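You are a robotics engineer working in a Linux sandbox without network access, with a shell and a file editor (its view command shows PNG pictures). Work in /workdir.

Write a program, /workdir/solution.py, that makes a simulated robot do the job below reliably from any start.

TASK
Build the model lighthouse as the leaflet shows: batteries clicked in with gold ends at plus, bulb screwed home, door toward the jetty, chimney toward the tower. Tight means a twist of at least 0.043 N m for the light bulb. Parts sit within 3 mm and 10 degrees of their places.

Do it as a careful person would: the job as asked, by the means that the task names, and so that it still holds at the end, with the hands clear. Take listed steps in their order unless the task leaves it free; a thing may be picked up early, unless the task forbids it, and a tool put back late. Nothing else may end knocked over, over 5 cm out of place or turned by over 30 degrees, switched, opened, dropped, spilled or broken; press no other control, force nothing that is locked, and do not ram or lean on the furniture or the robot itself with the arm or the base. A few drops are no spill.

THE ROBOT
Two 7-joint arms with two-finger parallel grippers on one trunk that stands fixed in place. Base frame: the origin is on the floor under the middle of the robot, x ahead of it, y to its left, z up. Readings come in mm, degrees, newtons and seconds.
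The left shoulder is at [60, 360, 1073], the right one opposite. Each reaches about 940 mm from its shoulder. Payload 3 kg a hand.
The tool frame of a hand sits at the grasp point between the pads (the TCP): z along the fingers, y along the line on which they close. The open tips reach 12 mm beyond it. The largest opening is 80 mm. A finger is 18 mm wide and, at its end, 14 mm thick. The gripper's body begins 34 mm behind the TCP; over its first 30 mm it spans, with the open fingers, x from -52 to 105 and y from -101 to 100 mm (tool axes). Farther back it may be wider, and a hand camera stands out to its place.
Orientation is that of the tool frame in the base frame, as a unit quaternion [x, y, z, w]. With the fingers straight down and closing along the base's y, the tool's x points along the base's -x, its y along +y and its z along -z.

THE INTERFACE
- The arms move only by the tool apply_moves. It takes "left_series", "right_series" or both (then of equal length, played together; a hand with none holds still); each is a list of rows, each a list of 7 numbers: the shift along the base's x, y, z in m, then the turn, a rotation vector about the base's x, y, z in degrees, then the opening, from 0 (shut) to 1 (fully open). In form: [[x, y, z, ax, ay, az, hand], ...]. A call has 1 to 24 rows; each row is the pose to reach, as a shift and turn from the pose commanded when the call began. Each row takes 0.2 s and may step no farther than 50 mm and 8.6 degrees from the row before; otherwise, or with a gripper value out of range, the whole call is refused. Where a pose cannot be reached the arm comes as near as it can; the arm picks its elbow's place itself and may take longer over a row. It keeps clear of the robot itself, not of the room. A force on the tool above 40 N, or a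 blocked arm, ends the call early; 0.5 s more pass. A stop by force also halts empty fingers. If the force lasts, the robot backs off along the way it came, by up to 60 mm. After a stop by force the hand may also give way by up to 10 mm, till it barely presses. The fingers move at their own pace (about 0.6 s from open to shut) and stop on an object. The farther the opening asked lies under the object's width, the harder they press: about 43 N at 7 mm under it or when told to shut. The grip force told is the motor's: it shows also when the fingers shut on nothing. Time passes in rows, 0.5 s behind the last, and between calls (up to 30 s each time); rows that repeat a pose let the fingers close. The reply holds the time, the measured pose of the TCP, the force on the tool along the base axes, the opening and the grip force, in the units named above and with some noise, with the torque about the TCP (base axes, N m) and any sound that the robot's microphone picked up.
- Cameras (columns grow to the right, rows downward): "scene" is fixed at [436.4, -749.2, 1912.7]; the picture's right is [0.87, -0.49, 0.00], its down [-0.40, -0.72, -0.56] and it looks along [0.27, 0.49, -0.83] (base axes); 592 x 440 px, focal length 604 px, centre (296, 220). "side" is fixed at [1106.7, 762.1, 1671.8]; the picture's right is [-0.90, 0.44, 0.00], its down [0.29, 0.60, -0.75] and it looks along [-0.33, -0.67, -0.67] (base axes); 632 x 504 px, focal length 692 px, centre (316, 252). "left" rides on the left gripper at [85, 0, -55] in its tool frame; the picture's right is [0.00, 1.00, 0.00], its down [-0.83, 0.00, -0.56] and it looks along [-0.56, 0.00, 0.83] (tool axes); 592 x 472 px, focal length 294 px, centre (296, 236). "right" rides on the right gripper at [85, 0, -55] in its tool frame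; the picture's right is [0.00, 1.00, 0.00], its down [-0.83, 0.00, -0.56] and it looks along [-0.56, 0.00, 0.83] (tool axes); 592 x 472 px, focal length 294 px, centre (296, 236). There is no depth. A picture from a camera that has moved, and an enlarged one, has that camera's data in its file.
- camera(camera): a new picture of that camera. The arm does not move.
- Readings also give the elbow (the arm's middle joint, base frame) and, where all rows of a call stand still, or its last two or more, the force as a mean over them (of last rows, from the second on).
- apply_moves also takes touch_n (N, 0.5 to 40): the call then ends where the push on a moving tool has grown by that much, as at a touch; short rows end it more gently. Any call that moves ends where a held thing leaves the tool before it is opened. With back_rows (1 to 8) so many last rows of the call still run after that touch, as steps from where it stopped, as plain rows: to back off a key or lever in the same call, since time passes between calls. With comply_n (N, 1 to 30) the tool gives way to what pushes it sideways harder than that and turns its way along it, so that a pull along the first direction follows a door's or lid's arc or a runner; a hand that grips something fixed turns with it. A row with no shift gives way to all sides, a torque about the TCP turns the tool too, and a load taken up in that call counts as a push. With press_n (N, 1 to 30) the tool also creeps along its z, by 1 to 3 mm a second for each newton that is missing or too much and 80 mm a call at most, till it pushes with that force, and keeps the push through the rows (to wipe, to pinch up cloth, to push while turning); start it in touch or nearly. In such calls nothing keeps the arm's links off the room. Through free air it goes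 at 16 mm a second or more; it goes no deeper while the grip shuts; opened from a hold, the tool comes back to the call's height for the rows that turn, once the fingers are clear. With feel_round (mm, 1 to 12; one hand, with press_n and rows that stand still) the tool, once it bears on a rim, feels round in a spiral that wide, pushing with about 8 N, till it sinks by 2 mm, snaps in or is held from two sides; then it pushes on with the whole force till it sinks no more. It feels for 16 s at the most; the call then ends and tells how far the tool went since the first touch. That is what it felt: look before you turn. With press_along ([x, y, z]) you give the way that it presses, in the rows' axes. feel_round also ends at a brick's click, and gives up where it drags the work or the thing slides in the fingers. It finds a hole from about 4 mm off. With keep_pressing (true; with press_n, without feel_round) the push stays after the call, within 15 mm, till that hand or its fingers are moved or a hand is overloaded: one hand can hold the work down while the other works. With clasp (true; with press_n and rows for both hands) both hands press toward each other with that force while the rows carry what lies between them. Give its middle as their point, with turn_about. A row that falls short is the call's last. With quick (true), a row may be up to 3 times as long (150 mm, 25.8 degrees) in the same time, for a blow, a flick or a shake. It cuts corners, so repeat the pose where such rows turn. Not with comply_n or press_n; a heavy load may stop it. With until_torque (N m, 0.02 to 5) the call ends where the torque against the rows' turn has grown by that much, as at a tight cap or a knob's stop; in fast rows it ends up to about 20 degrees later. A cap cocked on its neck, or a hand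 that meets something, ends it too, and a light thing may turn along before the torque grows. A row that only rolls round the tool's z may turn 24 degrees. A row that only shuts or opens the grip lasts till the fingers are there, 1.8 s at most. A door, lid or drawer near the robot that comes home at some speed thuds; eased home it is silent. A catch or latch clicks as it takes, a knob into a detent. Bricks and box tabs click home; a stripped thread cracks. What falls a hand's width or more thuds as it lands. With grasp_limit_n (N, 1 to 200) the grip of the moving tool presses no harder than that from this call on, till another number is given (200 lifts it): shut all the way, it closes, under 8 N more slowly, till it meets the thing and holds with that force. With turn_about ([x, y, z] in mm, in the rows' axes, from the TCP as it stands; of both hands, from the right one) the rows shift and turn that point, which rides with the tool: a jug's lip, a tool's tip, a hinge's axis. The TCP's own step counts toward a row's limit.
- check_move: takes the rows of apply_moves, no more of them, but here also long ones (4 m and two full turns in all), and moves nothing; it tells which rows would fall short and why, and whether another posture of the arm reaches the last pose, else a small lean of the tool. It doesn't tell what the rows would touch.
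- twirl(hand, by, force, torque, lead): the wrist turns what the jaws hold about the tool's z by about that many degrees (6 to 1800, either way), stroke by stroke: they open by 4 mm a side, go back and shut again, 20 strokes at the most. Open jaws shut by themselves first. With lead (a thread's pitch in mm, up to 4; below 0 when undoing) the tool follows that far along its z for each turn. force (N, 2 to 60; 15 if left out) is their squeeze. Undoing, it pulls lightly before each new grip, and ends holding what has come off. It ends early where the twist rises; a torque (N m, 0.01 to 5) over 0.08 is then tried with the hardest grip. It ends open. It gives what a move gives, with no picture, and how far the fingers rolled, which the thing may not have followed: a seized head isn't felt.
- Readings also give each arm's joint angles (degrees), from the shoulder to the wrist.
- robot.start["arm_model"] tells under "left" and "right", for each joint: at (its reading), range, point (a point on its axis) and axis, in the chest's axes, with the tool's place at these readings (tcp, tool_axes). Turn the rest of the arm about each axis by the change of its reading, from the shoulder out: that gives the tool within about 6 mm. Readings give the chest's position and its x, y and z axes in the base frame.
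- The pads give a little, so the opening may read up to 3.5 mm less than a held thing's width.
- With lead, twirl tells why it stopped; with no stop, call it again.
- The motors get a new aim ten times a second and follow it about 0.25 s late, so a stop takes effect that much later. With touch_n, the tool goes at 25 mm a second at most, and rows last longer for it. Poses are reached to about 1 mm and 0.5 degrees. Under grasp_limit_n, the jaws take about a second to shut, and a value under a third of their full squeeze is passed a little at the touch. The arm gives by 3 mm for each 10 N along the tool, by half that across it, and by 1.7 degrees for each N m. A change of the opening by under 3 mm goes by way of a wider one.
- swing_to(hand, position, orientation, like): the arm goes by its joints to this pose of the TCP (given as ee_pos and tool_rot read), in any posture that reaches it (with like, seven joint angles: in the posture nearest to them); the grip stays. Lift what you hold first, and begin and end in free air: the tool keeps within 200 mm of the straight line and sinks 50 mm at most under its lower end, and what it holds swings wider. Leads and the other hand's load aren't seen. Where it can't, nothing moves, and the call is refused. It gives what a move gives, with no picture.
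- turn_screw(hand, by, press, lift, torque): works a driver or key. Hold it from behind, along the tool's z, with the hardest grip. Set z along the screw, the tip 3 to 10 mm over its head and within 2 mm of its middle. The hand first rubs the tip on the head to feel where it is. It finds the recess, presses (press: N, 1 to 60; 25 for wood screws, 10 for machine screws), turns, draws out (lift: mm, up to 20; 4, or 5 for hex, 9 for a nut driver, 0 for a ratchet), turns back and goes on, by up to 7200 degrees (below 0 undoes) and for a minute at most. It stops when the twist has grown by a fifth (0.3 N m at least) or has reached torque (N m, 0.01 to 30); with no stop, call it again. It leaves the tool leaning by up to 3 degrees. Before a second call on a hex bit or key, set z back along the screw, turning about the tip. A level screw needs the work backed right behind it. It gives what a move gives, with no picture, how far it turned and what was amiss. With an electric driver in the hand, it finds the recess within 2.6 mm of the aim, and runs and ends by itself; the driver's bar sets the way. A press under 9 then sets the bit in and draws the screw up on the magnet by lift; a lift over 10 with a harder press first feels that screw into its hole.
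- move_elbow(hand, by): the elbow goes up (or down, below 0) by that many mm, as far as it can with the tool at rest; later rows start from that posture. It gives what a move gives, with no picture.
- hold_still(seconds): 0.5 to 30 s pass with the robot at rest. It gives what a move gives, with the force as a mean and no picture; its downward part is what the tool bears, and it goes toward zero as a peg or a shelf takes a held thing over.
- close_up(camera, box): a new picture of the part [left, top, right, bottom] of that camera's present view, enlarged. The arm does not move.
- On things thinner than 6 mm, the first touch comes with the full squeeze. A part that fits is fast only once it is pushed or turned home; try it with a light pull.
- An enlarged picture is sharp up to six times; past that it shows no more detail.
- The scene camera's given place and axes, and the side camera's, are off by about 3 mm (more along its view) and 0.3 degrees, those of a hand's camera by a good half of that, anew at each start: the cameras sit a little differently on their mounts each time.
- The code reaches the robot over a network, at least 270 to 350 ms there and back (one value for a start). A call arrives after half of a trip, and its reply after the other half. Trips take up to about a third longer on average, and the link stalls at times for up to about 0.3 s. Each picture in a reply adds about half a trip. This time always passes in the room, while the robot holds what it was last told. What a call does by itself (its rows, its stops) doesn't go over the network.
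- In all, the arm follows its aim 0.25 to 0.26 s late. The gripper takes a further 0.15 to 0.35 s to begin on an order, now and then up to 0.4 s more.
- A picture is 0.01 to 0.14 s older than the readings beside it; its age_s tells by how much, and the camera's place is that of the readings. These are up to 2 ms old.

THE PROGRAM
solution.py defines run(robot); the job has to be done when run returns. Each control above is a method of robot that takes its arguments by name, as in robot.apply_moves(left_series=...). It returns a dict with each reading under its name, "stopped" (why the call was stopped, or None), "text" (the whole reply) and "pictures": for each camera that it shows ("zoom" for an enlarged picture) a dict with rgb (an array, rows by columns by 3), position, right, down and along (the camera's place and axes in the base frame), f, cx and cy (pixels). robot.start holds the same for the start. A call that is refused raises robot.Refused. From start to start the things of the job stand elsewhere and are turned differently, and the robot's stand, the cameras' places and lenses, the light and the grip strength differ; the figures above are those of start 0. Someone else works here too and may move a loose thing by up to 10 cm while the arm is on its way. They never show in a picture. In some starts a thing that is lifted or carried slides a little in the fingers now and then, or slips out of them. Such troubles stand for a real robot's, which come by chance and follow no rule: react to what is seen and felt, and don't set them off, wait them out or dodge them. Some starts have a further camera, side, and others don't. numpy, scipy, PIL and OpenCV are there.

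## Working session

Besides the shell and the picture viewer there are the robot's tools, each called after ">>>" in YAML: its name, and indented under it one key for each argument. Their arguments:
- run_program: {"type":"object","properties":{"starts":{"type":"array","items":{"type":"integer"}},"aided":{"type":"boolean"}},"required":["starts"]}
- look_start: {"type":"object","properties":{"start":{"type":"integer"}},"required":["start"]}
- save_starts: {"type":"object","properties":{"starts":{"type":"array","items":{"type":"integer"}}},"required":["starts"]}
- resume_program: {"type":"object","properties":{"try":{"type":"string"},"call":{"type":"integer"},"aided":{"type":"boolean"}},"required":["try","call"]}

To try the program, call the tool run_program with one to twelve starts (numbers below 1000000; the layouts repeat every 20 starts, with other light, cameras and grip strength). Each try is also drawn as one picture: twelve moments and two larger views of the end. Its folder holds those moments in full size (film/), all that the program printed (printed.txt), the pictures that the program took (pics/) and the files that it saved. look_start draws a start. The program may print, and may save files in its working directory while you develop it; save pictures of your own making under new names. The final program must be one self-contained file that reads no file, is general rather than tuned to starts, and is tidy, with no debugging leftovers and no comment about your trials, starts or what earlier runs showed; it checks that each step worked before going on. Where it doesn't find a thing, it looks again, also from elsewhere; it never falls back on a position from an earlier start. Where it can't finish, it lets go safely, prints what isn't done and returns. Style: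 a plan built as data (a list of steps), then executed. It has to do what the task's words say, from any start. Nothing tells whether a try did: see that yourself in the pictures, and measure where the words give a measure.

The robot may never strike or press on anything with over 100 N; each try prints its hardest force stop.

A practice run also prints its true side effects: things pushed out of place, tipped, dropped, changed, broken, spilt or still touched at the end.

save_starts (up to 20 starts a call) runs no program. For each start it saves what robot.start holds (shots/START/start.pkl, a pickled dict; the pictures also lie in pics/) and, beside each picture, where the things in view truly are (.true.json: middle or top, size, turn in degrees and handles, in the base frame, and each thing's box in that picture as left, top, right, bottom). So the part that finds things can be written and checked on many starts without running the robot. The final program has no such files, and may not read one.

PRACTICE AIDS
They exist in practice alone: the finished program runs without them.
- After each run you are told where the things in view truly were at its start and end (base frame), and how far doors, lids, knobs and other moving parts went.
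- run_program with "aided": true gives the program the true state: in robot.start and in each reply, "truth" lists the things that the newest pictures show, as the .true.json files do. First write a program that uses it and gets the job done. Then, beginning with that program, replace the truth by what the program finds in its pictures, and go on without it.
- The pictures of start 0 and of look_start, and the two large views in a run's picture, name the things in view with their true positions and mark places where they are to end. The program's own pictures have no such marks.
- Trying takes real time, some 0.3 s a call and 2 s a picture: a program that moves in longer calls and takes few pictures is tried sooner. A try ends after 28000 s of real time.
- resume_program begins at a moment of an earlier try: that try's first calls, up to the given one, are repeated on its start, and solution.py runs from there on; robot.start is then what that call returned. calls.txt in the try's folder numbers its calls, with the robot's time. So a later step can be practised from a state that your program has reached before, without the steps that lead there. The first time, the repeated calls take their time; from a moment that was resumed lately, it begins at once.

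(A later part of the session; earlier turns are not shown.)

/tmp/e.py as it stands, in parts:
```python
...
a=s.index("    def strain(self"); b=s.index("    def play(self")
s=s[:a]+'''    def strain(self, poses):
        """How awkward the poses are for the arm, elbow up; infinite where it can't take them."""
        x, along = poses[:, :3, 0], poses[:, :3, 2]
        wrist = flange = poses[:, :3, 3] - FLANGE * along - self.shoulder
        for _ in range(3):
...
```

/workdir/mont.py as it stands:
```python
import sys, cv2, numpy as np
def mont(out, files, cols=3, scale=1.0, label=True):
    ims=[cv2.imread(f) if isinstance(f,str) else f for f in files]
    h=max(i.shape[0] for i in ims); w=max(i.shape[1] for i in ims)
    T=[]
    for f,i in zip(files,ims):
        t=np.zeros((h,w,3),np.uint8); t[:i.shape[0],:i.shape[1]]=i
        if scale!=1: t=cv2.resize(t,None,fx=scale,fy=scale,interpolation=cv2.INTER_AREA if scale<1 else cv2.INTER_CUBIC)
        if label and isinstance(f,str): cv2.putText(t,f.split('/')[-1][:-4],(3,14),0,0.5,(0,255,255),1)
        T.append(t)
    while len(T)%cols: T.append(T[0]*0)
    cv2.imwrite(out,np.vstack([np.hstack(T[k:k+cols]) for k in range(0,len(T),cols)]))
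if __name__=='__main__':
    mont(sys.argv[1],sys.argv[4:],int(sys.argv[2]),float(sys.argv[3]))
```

View /workdir/runs/038_start6303/film.png

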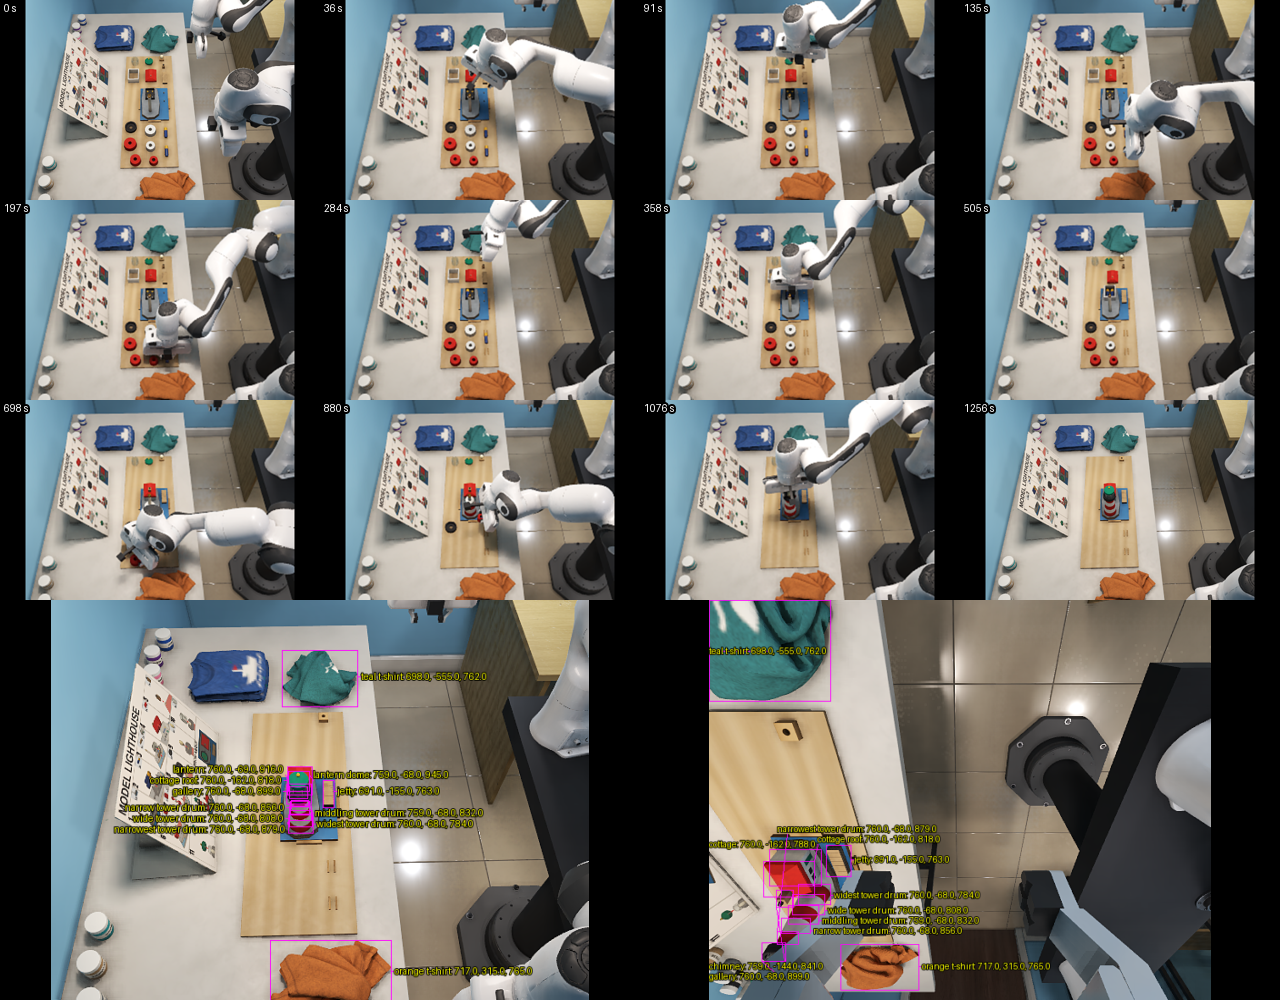

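View /workdir/runs/038_start6101/film.png

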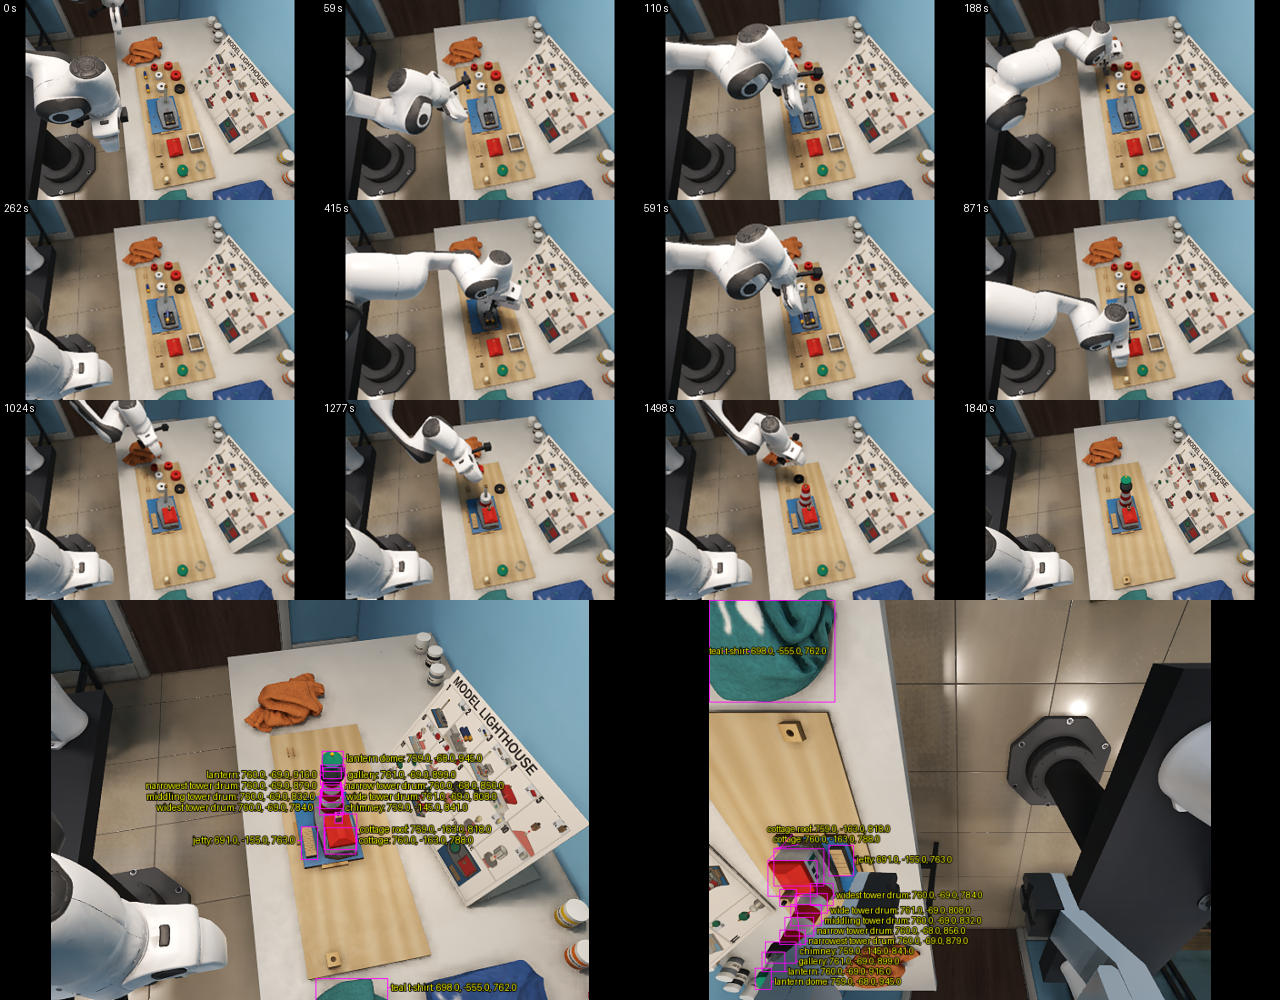

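```bash
cd /workdir && ls runs/038_start6303/pics | grep png | tr '\n' ' ' | cut -c1-2500; echo; cat om.py; sed -n 1250,1860p solution.py
```

```text
000_left.png 000_right.png 000_scene.png 000_side.png 007_right.png 008_zoom.png 014_zoom.png 016_zoom.png 019_zoom.png 022_zoom.png 025_zoom.png 032_zoom.png 034_zoom.png 037_zoom.png 040_zoom.png 042_zoom.png 046_right.png 047_zoom.png 049_zoom.png 050_zoom.png 051_zoom.png 052_zoom.png 054_zoom.png 055_zoom.png 056_zoom.png 058_zoom.png 059_zoom.png 060_zoom.png 062_zoom.png 063_zoom.png 068_left.png 069_zoom.png 070_zoom.png 074_zoom.png 077_zoom.png 081_zoom.png 086_zoom.png 094_zoom.png 102_zoom.png 107_zoom.png 113_zoom.png 119_zoom.png 122_zoom.png 126_zoom.png 134_right.png 135_zoom.png 136_zoom.png 137_zoom.png 138_zoom.png 139_zoom.png 141_zoom.png 142_zoom.png 143_zoom.png 144_zoom.png 145_zoom.png 146_zoom.png 147_zoom.png 150_zoom.png 155_left.png 156_zoom.png 157_zoom.png 161_zoom.png 168_zoom.png 174_zoom.png 179_zoom.png 184_zoom.png 186_zoom.png 195_zoom.png 198_zoom.png 204_zoom.png 207_zoom.png 215_zoom.png 220_zoom.png 228_zoom.png 230_zoom.png 234_zoom.png 241_zoom.png 243_right.png 244_zoom.png 246_zoom.png 247_zoom.png 248_zoom.png 249_zoom.png 250_zoom.png 251_zoom.png 252_zoom.png 253_zoom.png 254_zoom.png 255_zoom.png 257_zoom.png 261_left.png 262_zoom.png 263_zoom.png 267_zoom.png 270_zoom.png 274_zoom.png 279_zoom.png 281_zoom.png 288_zoom.png 292_zoom.png 299_zoom.png 305_zoom.png 310_zoom.png 315_zoom.png 326_zoom.png 329_zoom.png 335_zoom.png 338_zoom.png 344_zoom.png 346_zoom.png 351_zoom.png 358_zoom.png 363_right.png 364_zoom.png 365_zoom.png 366_zoom.png 367_zoom.png 368_zoom.png 369_zoom.png 370_zoom.png 374_zoom.png 376_left.png 377_zoom.png 381_zoom.png 384_zoom.png 387_zoom.png 393_zoom.png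 395_zoom.png 401_zoom.png 405_zoom.png 411_zoom.png 413_zoom.png 416_zoom.png 421_zoom.png 426_zoom.png 428_zoom.png 432_zoom.png 439_zoom.png 442_zoom.png 448_zoom.png 452_zoom.png 457_zoom.png 463_zoom.png 467_zoom.png 471_zoom.png 480_zoom.png 482_zoom.png 486_zoom.png 491_zoom.png 496_zoom.png 498_zoom.png 503_zoom.png 507_zoom.png 512_zoom.png 518_zoom.png 519_zoom.png 520_zoom.png 521_zoom.png 522_zoom.png 523_zoom.png 524_zoom.png 527_zoom.png 528_zoom.png 529_zoom.png 530_zoom.png 531_zoom.png 532_zoom.png 533_zoom.png 538_zoom.png 539_zoom.png 540_zoom.png 541_zoom.png 542_zoom.png 543_zoom.png 544_zoom.png 547_zoom.png 548_zoom.png 549_zoom.png 550_zoom.png 551_zoom.png 552_zoom.png 553_zoom.png 

import sys,cv2,glob
from mont import mont
# om.py cols scale run:start:n,n ...
ims=[]
for a in sys.argv[3:]:
    r,s,ns=a.split(':')
    for n in ns.split(','):
        im=cv2.imread(f'runs/{int(r):03d}_start{s}/o{int(n):03d}.jpg'); cv2.putText(im,'s'+s,(3,45),0,0.7,(0,255,255),2); ims.append(im)
mont('v/a.png',ims,int(sys.argv[1]),float(sys.argv[2]))
TABLE_HEIGHTS = (750, 720, 780, 690, 810)
LEVELS = (0, 9, 24)     # of the board, the island's water and its rock

# How far a pose may be off: shifts along x, y, z, and turns about them.
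ON_THE_LEVEL = (4, 4, 0, 0, 0, 6)
ANYHOW = (4, 4, 5, 7, 7, 6)
IN_HAND = (2.5, 0.4, 3.5, 1, 4, 1)
SLID = (7, 1, 7, 5, 7, 5)
SEATED = (1, 1, 2.5, 2, 2, 2)
NUDGED = (2, 2, 0, 0, 0, 1)


def refine(view, kind, guess, spread, axes=np.eye(4)):
    """Refines a part's pose. Its turn is the more doubtful, the smaller it is."""
    turning = max(1, 40 / kind.shape.radius) if kind.alike(guess) else 0
    return locate(view, kind.shape, guess, np.multiply(spread, [1, 1, 1, 1, 1, turning]), axes)


def refine_widely(view, kind, guess, spread):
    """Refines a pose within the spread, or beyond it where that fits clearly better."""
    pose, agreement = refine(view, kind, guess, spread)
    if agreement < GOOD:
        other, better = refine(view, kind, guess, ANYHOW)
        if better > agreement + 0.12 and norm(other[:3, 3] - guess[:3, 3]) < 25:
            return other, better
    return pose, agreement


def triangulate(views, kind, guess, spread):
    """Refines a part's pose in several pictures at once. Gives it and the edges' agreement."""
    def place(view, x):
        return inv(view.pose) @ guess @ frame(x[:3], x[3:])

    sights = [(view, kind.shape, partial(place, view)) for view in views]
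    spread = np.maximum(np.multiply(spread, [1, 1, 1, 1, 1, kind.symmetry > 0]), 1e-3)
    numbers, agreement = best_fit(fit(sights, spread, 0 * spread, reach) for reach in (NEAR, FAR))
    return guess @ frame(numbers[:3], numbers[3:]), agreement


def best_of(view, kind, fits):
    """Of the fits, the one whose edges and colours agree best, upright in doubt; and how well."""
    rated = [(pose, agreement * view.colouring(kind, pose)
              * min(1, view.exposure(kind.shape, pose) / 0.8)) for pose, agreement in fits]
    return max(rated, key=lambda result: result[1] + 0.05 * result[0][2, 2])


class Surveyor:
    """Moves the hands about the work place and keeps track of what lies where."""

    def __init__(self, robot, needed):
        self.arms = [Arm(robot, side) for side in ("right", "left")]
        self.needed = Counter(needed)
        self.site = None
        self.held = None        # the grasp, while a hand holds a part
        self.shunned = []       # (arm, tool pose) of this step's picks that failed

    def move(self, arm, goal):
        waypoints = route(self.site, arm, goal, self.held) if self.site else [goal]
        arm.go(*waypoints, stride=20 if self.held else 40)

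    def park(self, arm):
        if not arm.resting:
            self.move(arm, arm.rest)
        if arm.twist > 20:
            arm.untwist()

    def travel(self, arm, goal):
        """Brings a hand to a pose, with the other one out of the way."""
        for other in self.arms:
            if other is not arm or arm.twist > 55 and not self.held:
                self.park(other)
        self.move(arm, goal)

    def viewpoints(self):
        """Brings the hands in turn over the table; gives each with its picture."""
        for (x, y, z), arm in itertools.product(VIEWPOINTS, self.arms):
            self.travel(arm, tool_pose((x, y * arm.sign, z), -180 * arm.sign, tilt=20))
            built = self.site.built_in() if self.site else []
            yield arm, arm.view(screens=[(part.kind.shape, part.pose) for part in built])

    def close_up(self, arm, kind, pose, without=None, margin=12):
        middle, radius = apply(pose, kind.shape.middle), kind.shape.radius + margin
        return arm.view(middle, radius, self.site.screens(arm.eye, middle, radius, without))

    def look(self, arm, part, guess, spread):
        """Updates a part's pose. Forgets it if it isn't near the guess, the right way round."""
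        view = self.close_up(arm, part.kind, guess, without=part)
        pose, agreement = refine_widely(view, part.kind, guess, spread)
        colouring, if_reversed = (view.colouring(part.kind, pose @ turn) for turn in spins(2))
        if agreement * (0.7 + 0.3 * colouring) < SURE or if_reversed > colouring + 0.3:
            self.site.forget(part)
            raise Trouble("it isn't where it should be")
        part.pose = pose

    def find_island(self, arm, view):
        for height in TABLE_HEIGHTS:
            for _, guess in view.spot(ISLAND, frame((0, 0, height)), None, 1):
                close = arm.view(apply(guess, (0, 0, 42)), 130)
                pose, agreement = refine(close, ISLAND, guess, (5, 5, 8, 0, 0, 3))
                if agreement > 0.48:
                    self.site = Site([Part(ISLAND, pose, built_in=True)])
                    return
        raise Trouble("the island isn't to be seen from here")

    def calibrate(self):
        """Finds how the hands' cameras sit, and the island, by viewing that from several sides."""
        island, sights = self.site.island.pose, []
        target = apply(island, (0, 0, 42))

        def moved(x):
            return island @ frame(x[:3], (0, 0, x[3]))

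        def correction(x, arm):
            return frame(*x[4:].reshape(2, 2, 3)[self.arms.index(arm)])

        def place(arm, view, x):
            return inv(view.pose @ correction(x, arm)) @ moved(x)

        for arm in self.arms[::-1]:
            for yaw, lean in ((-180, 35), (-180, 12), (-90, 12), (0, 12), (80, 12)):
                self.travel(arm, arm.facing(target, yaw, lean))
                view = arm.view(target, 105)
                sights.append((view, ISLAND.shape, partial(place, arm, view)))
        spread = np.array([10, 10, 10, 3] + 2 * [2, 2, 2, 0.4, 0.4, 0.4])
        poses = [refine(view, ISLAND, island, (7, 7, 8, 1, 1, 3))[0] for view, *_ in sights]
        numbers, agreement = fit(sights, spread, reconcile(sights, poses, spread), FAR)
        if agreement < SURE:
            raise Trouble("the hands' views of the island don't agree")
        self.site.island.pose = moved(numbers)
        for arm in self.arms:
            arm.lens = arm.lens @ correction(numbers, arm)

    def follow_island(self, arm):
        """Takes up a shift of the island, if the hand has a good sight of it."""
        island = self.site.island
        view = self.close_up(arm, ISLAND, island.pose, without=island)
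        pose, agreement = refine(view, ISLAND, island.pose, NUDGED)
        if agreement >= SURE:
            self.site.move_island(pose)

    def missing(self, kind):
        return self.needed[kind] - sum(part.kind is kind for part in self.site.parts)

    def guesses(self, view, kind, fallen, count):
        """Where a picture may show a part: as laid out, or fallen anyhow. The best come first."""
        ways = itertools.product(kind.attitudes(), LEVELS) if fallen else [(kind.ready(), 0)]
        found = [guess for attitude, level in ways
                 for guess in view.spot(kind, raised(attitude, self.site.floor + level),
                                        partial(self.site.vacant, level), count)]
        return [pose for _, pose in sorted(found, key=lambda guess: -guess[0])]

    def identify(self, view, kind, guess, fallen):
        """The part of that kind that a close-up shows near the guess, and how surely."""
        guesses = [guess, guess @ spin(180)] if kind.symmetry == 1 else [guess]
        if fallen:
            guesses += self.guesses(view, kind, fallen, 1)[:6]
        pose, quality = best_of(
            view, kind, [refine_widely(view, kind, guess, ON_THE_LEVEL) for guess in guesses])
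        if fallen and 0.25 < quality < GOOD:
            pose, quality = best_of(view, kind, [
                refine(view, kind, leant, ANYHOW) for leant in leant_poses(kind, pose)])
        part = Part(kind, pose)
        return part, quality * (part.cloud[:, 2].min() > self.site.floor - 12)

    def admit(self, part):
        if self.missing(part.kind) and all(norm(part.middle - other.middle) > 10
                                           for other in self.site.parts):
            self.site.parts.append(part)

    def scan(self, arm, view, kind, fallen, wary):
        """Looks closely where a picture may show missing parts. Gives the finds left in doubt."""
        tried, doubtful = [], []
        for guess in self.guesses(view, kind, fallen, 2) if self.missing(kind) else []:
            middle = Part(kind, guess).middle
            if self.missing(kind) and len(tried) < 3 and all(norm(middle - m) > 30 for m in tried):
                tried.append(middle)
                close = self.close_up(arm, kind, guess, margin=25 if wary else 12)
                part, quality = self.identify(close, kind, guess, wary)
                if quality >= SURE and wary:
                    doubtful.append((quality, part, close))
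                elif quality >= SURE:
                    self.admit(part)
        return doubtful

    def vantages(self, part, first):
        """Poses of the hands, rated by what they show of a part from a side not yet seen."""
        cloud, boxes, shape = self.site.cloud(), hand_boxes(0, WIDEST), part.kind.shape
        for arm, yaw, lean in itertools.product(self.arms, range(-180, 90, 45), (15, 30, 45)):
            tool, view = arm.facing(part.middle, yaw, lean), copy(arm.whole_view)
            view.pose = tool @ arm.lens
            view.screens = self.site.screens(view.pose[:3, 3], part.middle, shape.radius)
            one, other = (unit(eye[:3, 3] - part.middle) for eye in (view.pose, first.pose))
            if arm.strain(tool[None])[0] < 3 and headroom(tool, boxes, cloud, 20) <= 0:
                with suppress(Trouble):
                    points = view.outline(shape, inv(view.pose) @ part.pose)[0]
                    yield len(points) * min(norm(one - other), 0.45), arm, tool

    def confirm(self, part, first):
        """Views a doubtful find from another side, and admits it if one pose fits both views."""
        kind, vantages = part.kind, list(self.vantages(part, first))
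        if not vantages:
            return
        _, arm, tool = max(vantages, key=lambda vantage: vantage[0])
        self.travel(arm, tool)
        views = first, self.close_up(arm, kind, part.pose, margin=25)
        rivals = part, self.identify(views[1], kind, part.pose, fallen=True)[0]
        fits = [triangulate(views, kind, rival.pose, ANYHOW) for rival in rivals
                if norm(rival.middle - part.middle) < 20]
        part.pose, quality = best_fit(best_of(view, kind, fits) for view in views)
        if quality >= SURE:
            self.admit(part)

    def survey(self, lost=None):
        """Finds the loose parts anew, going from viewpoint to viewpoint while any is missing."""
        self.site.parts = self.site.built_in()
        for number, (arm, view) in enumerate(self.viewpoints()):
            doubtful = []
            for kind in sorted(KINDS, key=lambda kind: kind is lost):
                doubtful += self.scan(arm, view, kind, fallen=False, wary=kind is lost)
            for kind in KINDS if number else []:
                doubtful += self.scan(arm, view, kind, fallen=True, wary=True)
            for _, part, close in sorted(doubtful, key=lambda find: -find[0]):
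                if self.missing(part.kind):
                    self.confirm(part, close)
            if not any(map(self.missing, KINDS)) or number > 2 and lost and not self.missing(lost):
                return

    def measure(self, parts):
        """Views built-in parts from several sides. Gives pose and agreement of those in sight."""
        views = {part: [] for part in parts}
        for arm, (yaw, lean) in itertools.product(self.arms[::-1], ((-180, 30), (0, 22))):
            self.travel(arm, arm.facing(apply(self.site.island.pose, (0, 0, 105)), yaw, lean))
            for part in parts:
                with suppress(Trouble):
                    view = self.close_up(arm, part.kind, part.pose, without=part)
                    if view.exposure(part.kind.shape, part.pose) > 0.25:
                        views[part].append(view)
        return {part: triangulate(seen, part.kind, part.pose,
                                  NUDGED if part.kind is ISLAND else ANYHOW)
                for part, seen in views.items() if seen}

    def prepare(self):
        """Finds the island, from one viewpoint after another if need be, and then the parts."""
< truncated lines 255-304 >
...by which this step's part went to its seat
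        self.built = {}         # the part of each step that is done

    def planner(self, part, site=None):
        return Planner(site or self.site, self.arms, part, self.shunned)

    def grip(self, grasp):
        """Comes down over the part, makes sure that it is between the fingers, and grips it."""
        arm, part = grasp.arm, grasp.part
        arm.opening = grasp.opening
        self.shunned.append((arm, grasp.tool(grasp.pick)))
        self.travel(arm, grasp.tool(grasp.pick, HOVER))
        self.look(arm, part, grasp.pick, ON_THE_LEVEL)
        grasp.pick, tool = part.pose, grasp.tool(part.pose)
        arm.settle(raised(tool, part.cloud[:, 2].max() + 4 - lowest(tool, fingertips(arm.opening))))
        arm.go(tool, stride=5, touch_n=4)
        self.look(arm, part, grasp.pick, ON_THE_LEVEL)
        if arm.pose[2, 3] - tool[2, 3] > 2.5:
            raise Trouble("the fingers met something on their way down")
        if norm(part.middle - apply(grasp.pick, part.kind.shape.middle)) > 3.5:
            raise Trouble("it has shifted")
        arm.set_opening(0, grasp_limit_n=part.kind.squeeze)
        if arm.width > grasp.grip.width + 1.5:
            arm.set_opening(arm.width + LETTING_GO)
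            arm.lift(1.5)
            arm.set_opening(0)
        if not grasp.grip.fits(arm.width):
            self.site.forget(part)
            raise Trouble(f"the fingers shut to {arm.width:.0f} mm, not {grasp.grip.width:.0f} mm")
        self.shunned.pop()
        centring = (arm.pose[:3, 3] - tool[:3, 3]) @ tool[:3, 1] * tool[:3, 1]
        grasp.hold, self.held = inv(arm.pose) @ frame(centring) @ grasp.pick, grasp

    def check_hold(self):
        """Measures how the part sits in the fingers. Tells whether it could be made out."""
        grasp, arm, part = self.held, self.held.arm, self.held.part
        expected, axes = arm.pose @ grasp.hold, spin(arm.stance(arm.pose)[3])
        if not grasp.grip.fits(arm.width):
            raise Trouble("it has slipped out of the fingers")
        view = self.close_up(arm, part.kind, expected, without=part)
        pose, agreement = refine(view, part.kind, expected, IN_HAND, axes)
        if agreement < SURE:
            swung = [arm.pose @ frame(turn=(0, k * 15, 0)) @ grasp.hold for k in range(-6, 7)]
            pose, agreement = best_fit(refine(view, part.kind, at, SLID, axes) for at in swung)
        if agreement >= SURE:
            grasp.hold, part.pose = inv(arm.pose) @ pose, pose
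            if norm(turn_between(expected, pose)) > 8:
                raise Trouble("it has swung in the fingers")
        return agreement >= SURE

    def let_go(self):
        grasp, self.held = self.held, None
        grasp.part.pose = grasp.arm.pose @ grasp.hold
        grasp.arm.set_opening(grasp.grip.width + LETTING_GO)
        grasp.arm.lift(HOVER - 15)

    def set_down(self, move, checking=True):
        """Carries the held part to its place on the board, lowers it there and lets it go."""
        self.held, arm = move, move.arm
        self.travel(arm, move.tool(move.place, 20))
        if checking and abs(move.grip.aside) < 1:
            self.check_hold()
        arm.go(move.tool(move.place, -2), stride=3, touch_n=4)
        self.let_go()
        self.look(arm, move.part, move.rest, ON_THE_LEVEL)

    def insert(self, step):
        """Carries the held part over its seat and lowers it until it has engaged."""
        grasp, arm = self.held, self.held.arm
        within, above = inv(self.site.island.pose) @ grasp.place, step.entry + 12 + SWAY
        self.travel(arm, grasp.tool(grasp.place, above))
        for shift in ((0, 0), (0, 0), (1, 0), (-1, 0), (0, 1), (0, -1)):
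            if not self.check_hold():
                raise Trouble("it doesn't sit in the fingers as it was taken")
            goal = frame((*shift, 0)) @ grasp.tool(self.site.island.pose @ within)
            arm.settle(raised(goal, max(step.entry, grasp.rise) + 4))
            arm.go(raised(goal, grasp.rise or -1), stride=2.5, touch_n=6, comply_n=1.5)
            if arm.pose[2, 3] - goal[2, 3] < max(step.entry - 2.5, grasp.rise + 1.5):
                return
            arm.go(raised(goal, above), stride=10)
            grasp.part.pose = arm.pose @ grasp.hold
            self.follow_island(arm)
        raise Trouble("it doesn't go into its seat")

    def free_hands(self):
        """Lays down what is held, and raises the hands clear of the kit."""
        if self.held and self.held.arm.holds(self.held.grip):
            with suppress(Trouble):
                self.set_down(self.planner(self.held.part).put_down(self.held), checking=False)
        if self.held:
            self.site.forget(self.held.part)
            self.held = None
        for arm in self.arms:
            if arm.opening == 0:
                arm.set_opening(arm.width + LETTING_GO)
            if not arm.resting:
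                arm.lift(30)

    def seat(self, step):
        return self.site.island.pose @ frame(step.seat)

    def is_in(self, step, pose, play=SNUG):
        """Whether a part in that pose is in the step's seat."""
        off, symmetry, (beside, over) = inv(self.seat(step)) @ pose, step.kind.symmetry, play
        twist = abs(wrap(heading(off[:, 0]) * symmetry)) / max(symmetry, 1)
        lifts = (apply(off, step.kind.shape.cloud) - step.kind.shape.cloud)[:, 2]
        return (norm(off[:2, 3]) < beside and max(tilt_of(off), twist) < 3.2 * beside
                and -2 < off[2, 3] < over and lifts.max() < 1.4 * over)

    def making_room(self, step, part):
        """A move that takes away a neighbour which keeps the hands from the part, or None."""
        others = [other for other in self.site.parts if other is not part and not other.built_in]
        for other in sorted(others, key=lambda other: norm(other.middle - part.middle))[:4]:
            move = self.planner(other).move_aside()
            if move and self.planner(part, self.site.without(other)).next_move(
                    self.seat(step), step.fall):
                return move

    def sweep_out(self, part):
        """Sweeps a part toward more room, if a fingertip can get at it. It has to be found anew."""
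        if sweep := self.planner(part).sweep_out():
            arm, arm.opening = sweep.arm, sweep.opening
            self.travel(arm, raised(sweep.start, HOVER))
            arm.settle(raised(sweep.start, 30))
            arm.go(sweep.start, stride=4, touch_n=3)
            arm.go(frame(sweep.shift) @ arm.pose, stride=5, touch_n=8)
            arm.lift(HOVER)
        self.site.forget(part)

    def bring(self, step):
        """Takes a part of the step's kind to its seat, by way of handier places if need be."""
        for _ in range(5):
            parts = self.site.loose(step.kind)
            move = (cheapest(self.planner(part).next_move(self.seat(step), step.fall)
                             for part in parts) or self.making_room(step, parts[0]))
            if not move:
                self.sweep_out(parts[0])
                break
            self.grip(move)
            if move.rest is None:
                self.seating = move
                self.insert(step)
                return move.part
            self.set_down(move)
        raise Trouble("no hand can take it from where it lies to its seat")

    def click_in(self, step, part):
        """Lets the battery go over its clips and presses it home with the shut fingertips."""
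        arm = self.seating.arm
        home = min((self.seat(step) @ tool_pose((0, 0, BATTERY.shape.high[2] + 12), yaw)
                    for yaw in (0, 180)), key=lambda pose: norm(turn_between(arm.pose, pose)))
        if self.held:
            self.let_go()
            self.look(arm, part, raised(self.seat(step), 3), SEATED)
            if not self.is_in(step, part.pose, UNFASTENED):
                raise Trouble("it doesn't lie on its clips")
        else:
            self.travel(arm, raised(home, HOVER))
        arm.opening = 0
        arm.settle(raised(home, 12))
        for force in (10, 14, 14):
            arm.go(raised(home, -8), stride=2, touch_n=force)
            if "snap" in arm.reply["text"]:
                break
        height = arm.pose[2, 3] - home[2, 3]
        arm.lift(HOVER - 15)
        if not -4 < height < 1.2:
            self.site.forget(part)
            raise Trouble("it doesn't click into its clips")

    def screw_in(self, step, part):
        """Turns the bulb, gripped along its axis, until it is tight."""
        if self.held and (norm(self.held.hold[:2, 3]) > 2.5 or tilt_of(self.held.hold) < 173):
            self.let_go()
            self.look(self.seating.arm, part, part.pose, SEATED)
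        if not self.held:
            part.pose = frame((*self.seat(step)[:2, 3], part.pose[2, 3]))
            planner = self.planner(part)
            self.seating = planner.search(planner.grasps(plain_holds), [], self.seat(step), 0)
            if not self.seating:
                raise Trouble("no hand can grip it from above")
            self.grip(self.seating)
        arm, self.held = self.seating.arm, None
        part.pose = self.seat(step)
        if not any(arm.twirl(by=1440, force=10, torque=0.075, lead=1.8) for _ in range(4)):
            raise Trouble("it doesn't get tight")
        arm.lift(HOVER - 15)

    def return_to_seat(self):
        grasp = self.seating
        self.travel(grasp.arm, grasp.tool(grasp.place, grasp.rise + HOVER))

    def find_again(self, step, attempt):
        """Looks for the step's part: in its seat if it got that far, else all over the table."""
        if self.seating and self.missing(step.kind):
            self.return_to_seat()
            guess = raised(self.seat(step), 3)
            view = self.close_up(self.seating.arm, step.kind, guess)
            fits = [refine_widely(view, step.kind, guess, SEATED)]
            pose, quality = best_of(view, step.kind, fits)
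            if quality >= SURE:
                self.confirm(Part(step.kind, pose), view)
        seated = any(self.is_in(step, part.pose, UNFASTENED) for part in self.site.loose(step.kind))
        if self.missing(step.kind) or attempt % 3 == 0 and not seated:
            self.survey(step.kind)
        if not self.site.loose(step.kind):
            raise Trouble("it is nowhere to be seen")

    def try_step(self, step):
        seated = [part for part in self.site.loose(step.kind)
                  if self.is_in(step, part.pose, UNFASTENED if step.fasten else SNUG)]
        part = seated[0] if seated and self.seating else self.bring(step)
        if step.fasten:
            getattr(self, step.fasten)(step, part)
        elif self.held:
            self.let_go()
        else:
            self.return_to_seat()
        self.look(self.seating.arm, part, self.seat(step), SEATED)
        if not self.is_in(step, part.pose):
            raise Trouble("it doesn't sit right in its seat")
        part.pose, part.built_in, self.built[step] = self.seat(step), True, part

    def build(self, step):
        self.seating, self.shunned = None, []
        for attempt in range(1, ATTEMPTS + 1):
            try:
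                if attempt > 1:
                    self.free_hands()
                self.find_again(step, attempt)
                self.try_step(step)
                return
            except Trouble as trouble:
                print(f"{step.kind.name}, attempt {attempt}: {trouble}")
        raise Trouble(f"gave up on the {step.kind.name}")

    def inspect(self):
        """The steps to be done again: their parts have left their seats, or stand on such.

        A part under others is hard to see; it counts as shifted only if one of those has too.
        """
        fast = [step for step in self.built if step.fasten]
        steps = [step for step in self.built
                 if step not in fast and not any(other.stands_on(step) for other in fast)]
        found, faulty = self.measure([self.site.island, *map(self.built.get, steps)]), []
        pose, agreement = found.get(self.site.island, (None, 0))
        if agreement >= SURE:
            self.site.move_island(pose)
        for step in reversed(steps):
            pose, agreement = found.get(self.built[step], (self.seat(step), 1))
            upper = [other for other in steps if other.stands_on(step)]
            if upper and not any(other in faulty for other in upper):
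                continue
            if agreement < ABSENT:
                print(f"{step.kind.name}: it isn't in its seat any more")
                self.site.forget(self.built.pop(step))
                faulty.append(step)
            elif agreement >= SURE and not self.is_in(step, pose, PASSABLE):
                print(f"{step.kind.name}: it has shifted in its seat")
                self.built[step].pose = pose
                faulty.append(step)
        return [step for step in steps if step in faulty or any(map(step.stands_on, faulty))]

    def dismantle(self, steps):
        """Takes these steps' parts off the model, from the top down, and lays them on the board."""
        for part in [self.built.pop(step) for step in reversed(steps) if step in self.built]:
            part.built_in = False
            try:
                if move := self.planner(part).move_aside():
                    self.grip(move)
                    self.set_down(move)
            except Trouble as trouble:
                print(f"{part.kind.name}, taking it off: {trouble}")
                self.free_hands()

    def withdraw(self):
        self.free_hands()
        for arm in self.arms:
            self.park(arm)


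# ---------------------------------------------------------------- the plan

PLAN = [
    *(Step(BATTERY, (HOLDER[0], y, 27.2), entry=12, fall=17, fasten="click_in")
      for y in reversed(BAYS)),
    Step(JETTY, (35, -49, 9), entry=11),
    Step(COTTAGE, (*HOLDER, 24), entry=15),
    Step(ROOF, (*HOLDER, 50), entry=6),
    Step(CHIMNEY, (24, 20, 80), entry=10),
    *(Step(kind, (*POST, 24 + 24 * k), entry=130 - 24 * k, fall=80)
      for k, kind in enumerate(DRUMS)),
    Step(GALLERY, (*POST, 144), entry=10, fall=4),
    Step(BULB, (*POST, 145.8), entry=10, fasten="screw_in"),
    Step(LANTERN, (*POST, 151.3), entry=25),
    Step(DOME, (*POST, 178.6), entry=7),
]


def run(robot):
    builder, to_do = Builder(robot, PLAN), list(PLAN)
    try:
        builder.prepare()
        for _ in range(ROUNDS):
            builder.dismantle(to_do)
            while to_do:
                builder.build(to_do[0])
                to_do.pop(0)
            to_do = builder.inspect()
            if not to_do:
                break
    except Trouble as trouble:
        print(f"Stopped: {trouble}")
    with suppress(Trouble):
        builder.withdraw()
    if to_do:
        print("Not done: " + ", ".join(step.kind.name for step in to_do))
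    else:
        print("The lighthouse is built.")
```

```bash
cd /workdir && python3 - <<'E'
import cv2,glob,os
from mont import mont
ims=[]
for n in (174,179,184,186,195,198,204,207,215,220,228,230):
    im=cv2.imread(f'runs/038_start6303/pics/{n:03d}_zoom.png'); im=cv2.resize(im,(400,400)); cv2.putText(im,str(n),(3,25),0,0.8,(0,255,255),2); ims.append(im)
mont('v/a.png',ims,4,0.75)
E
```

```text
(no output)
```

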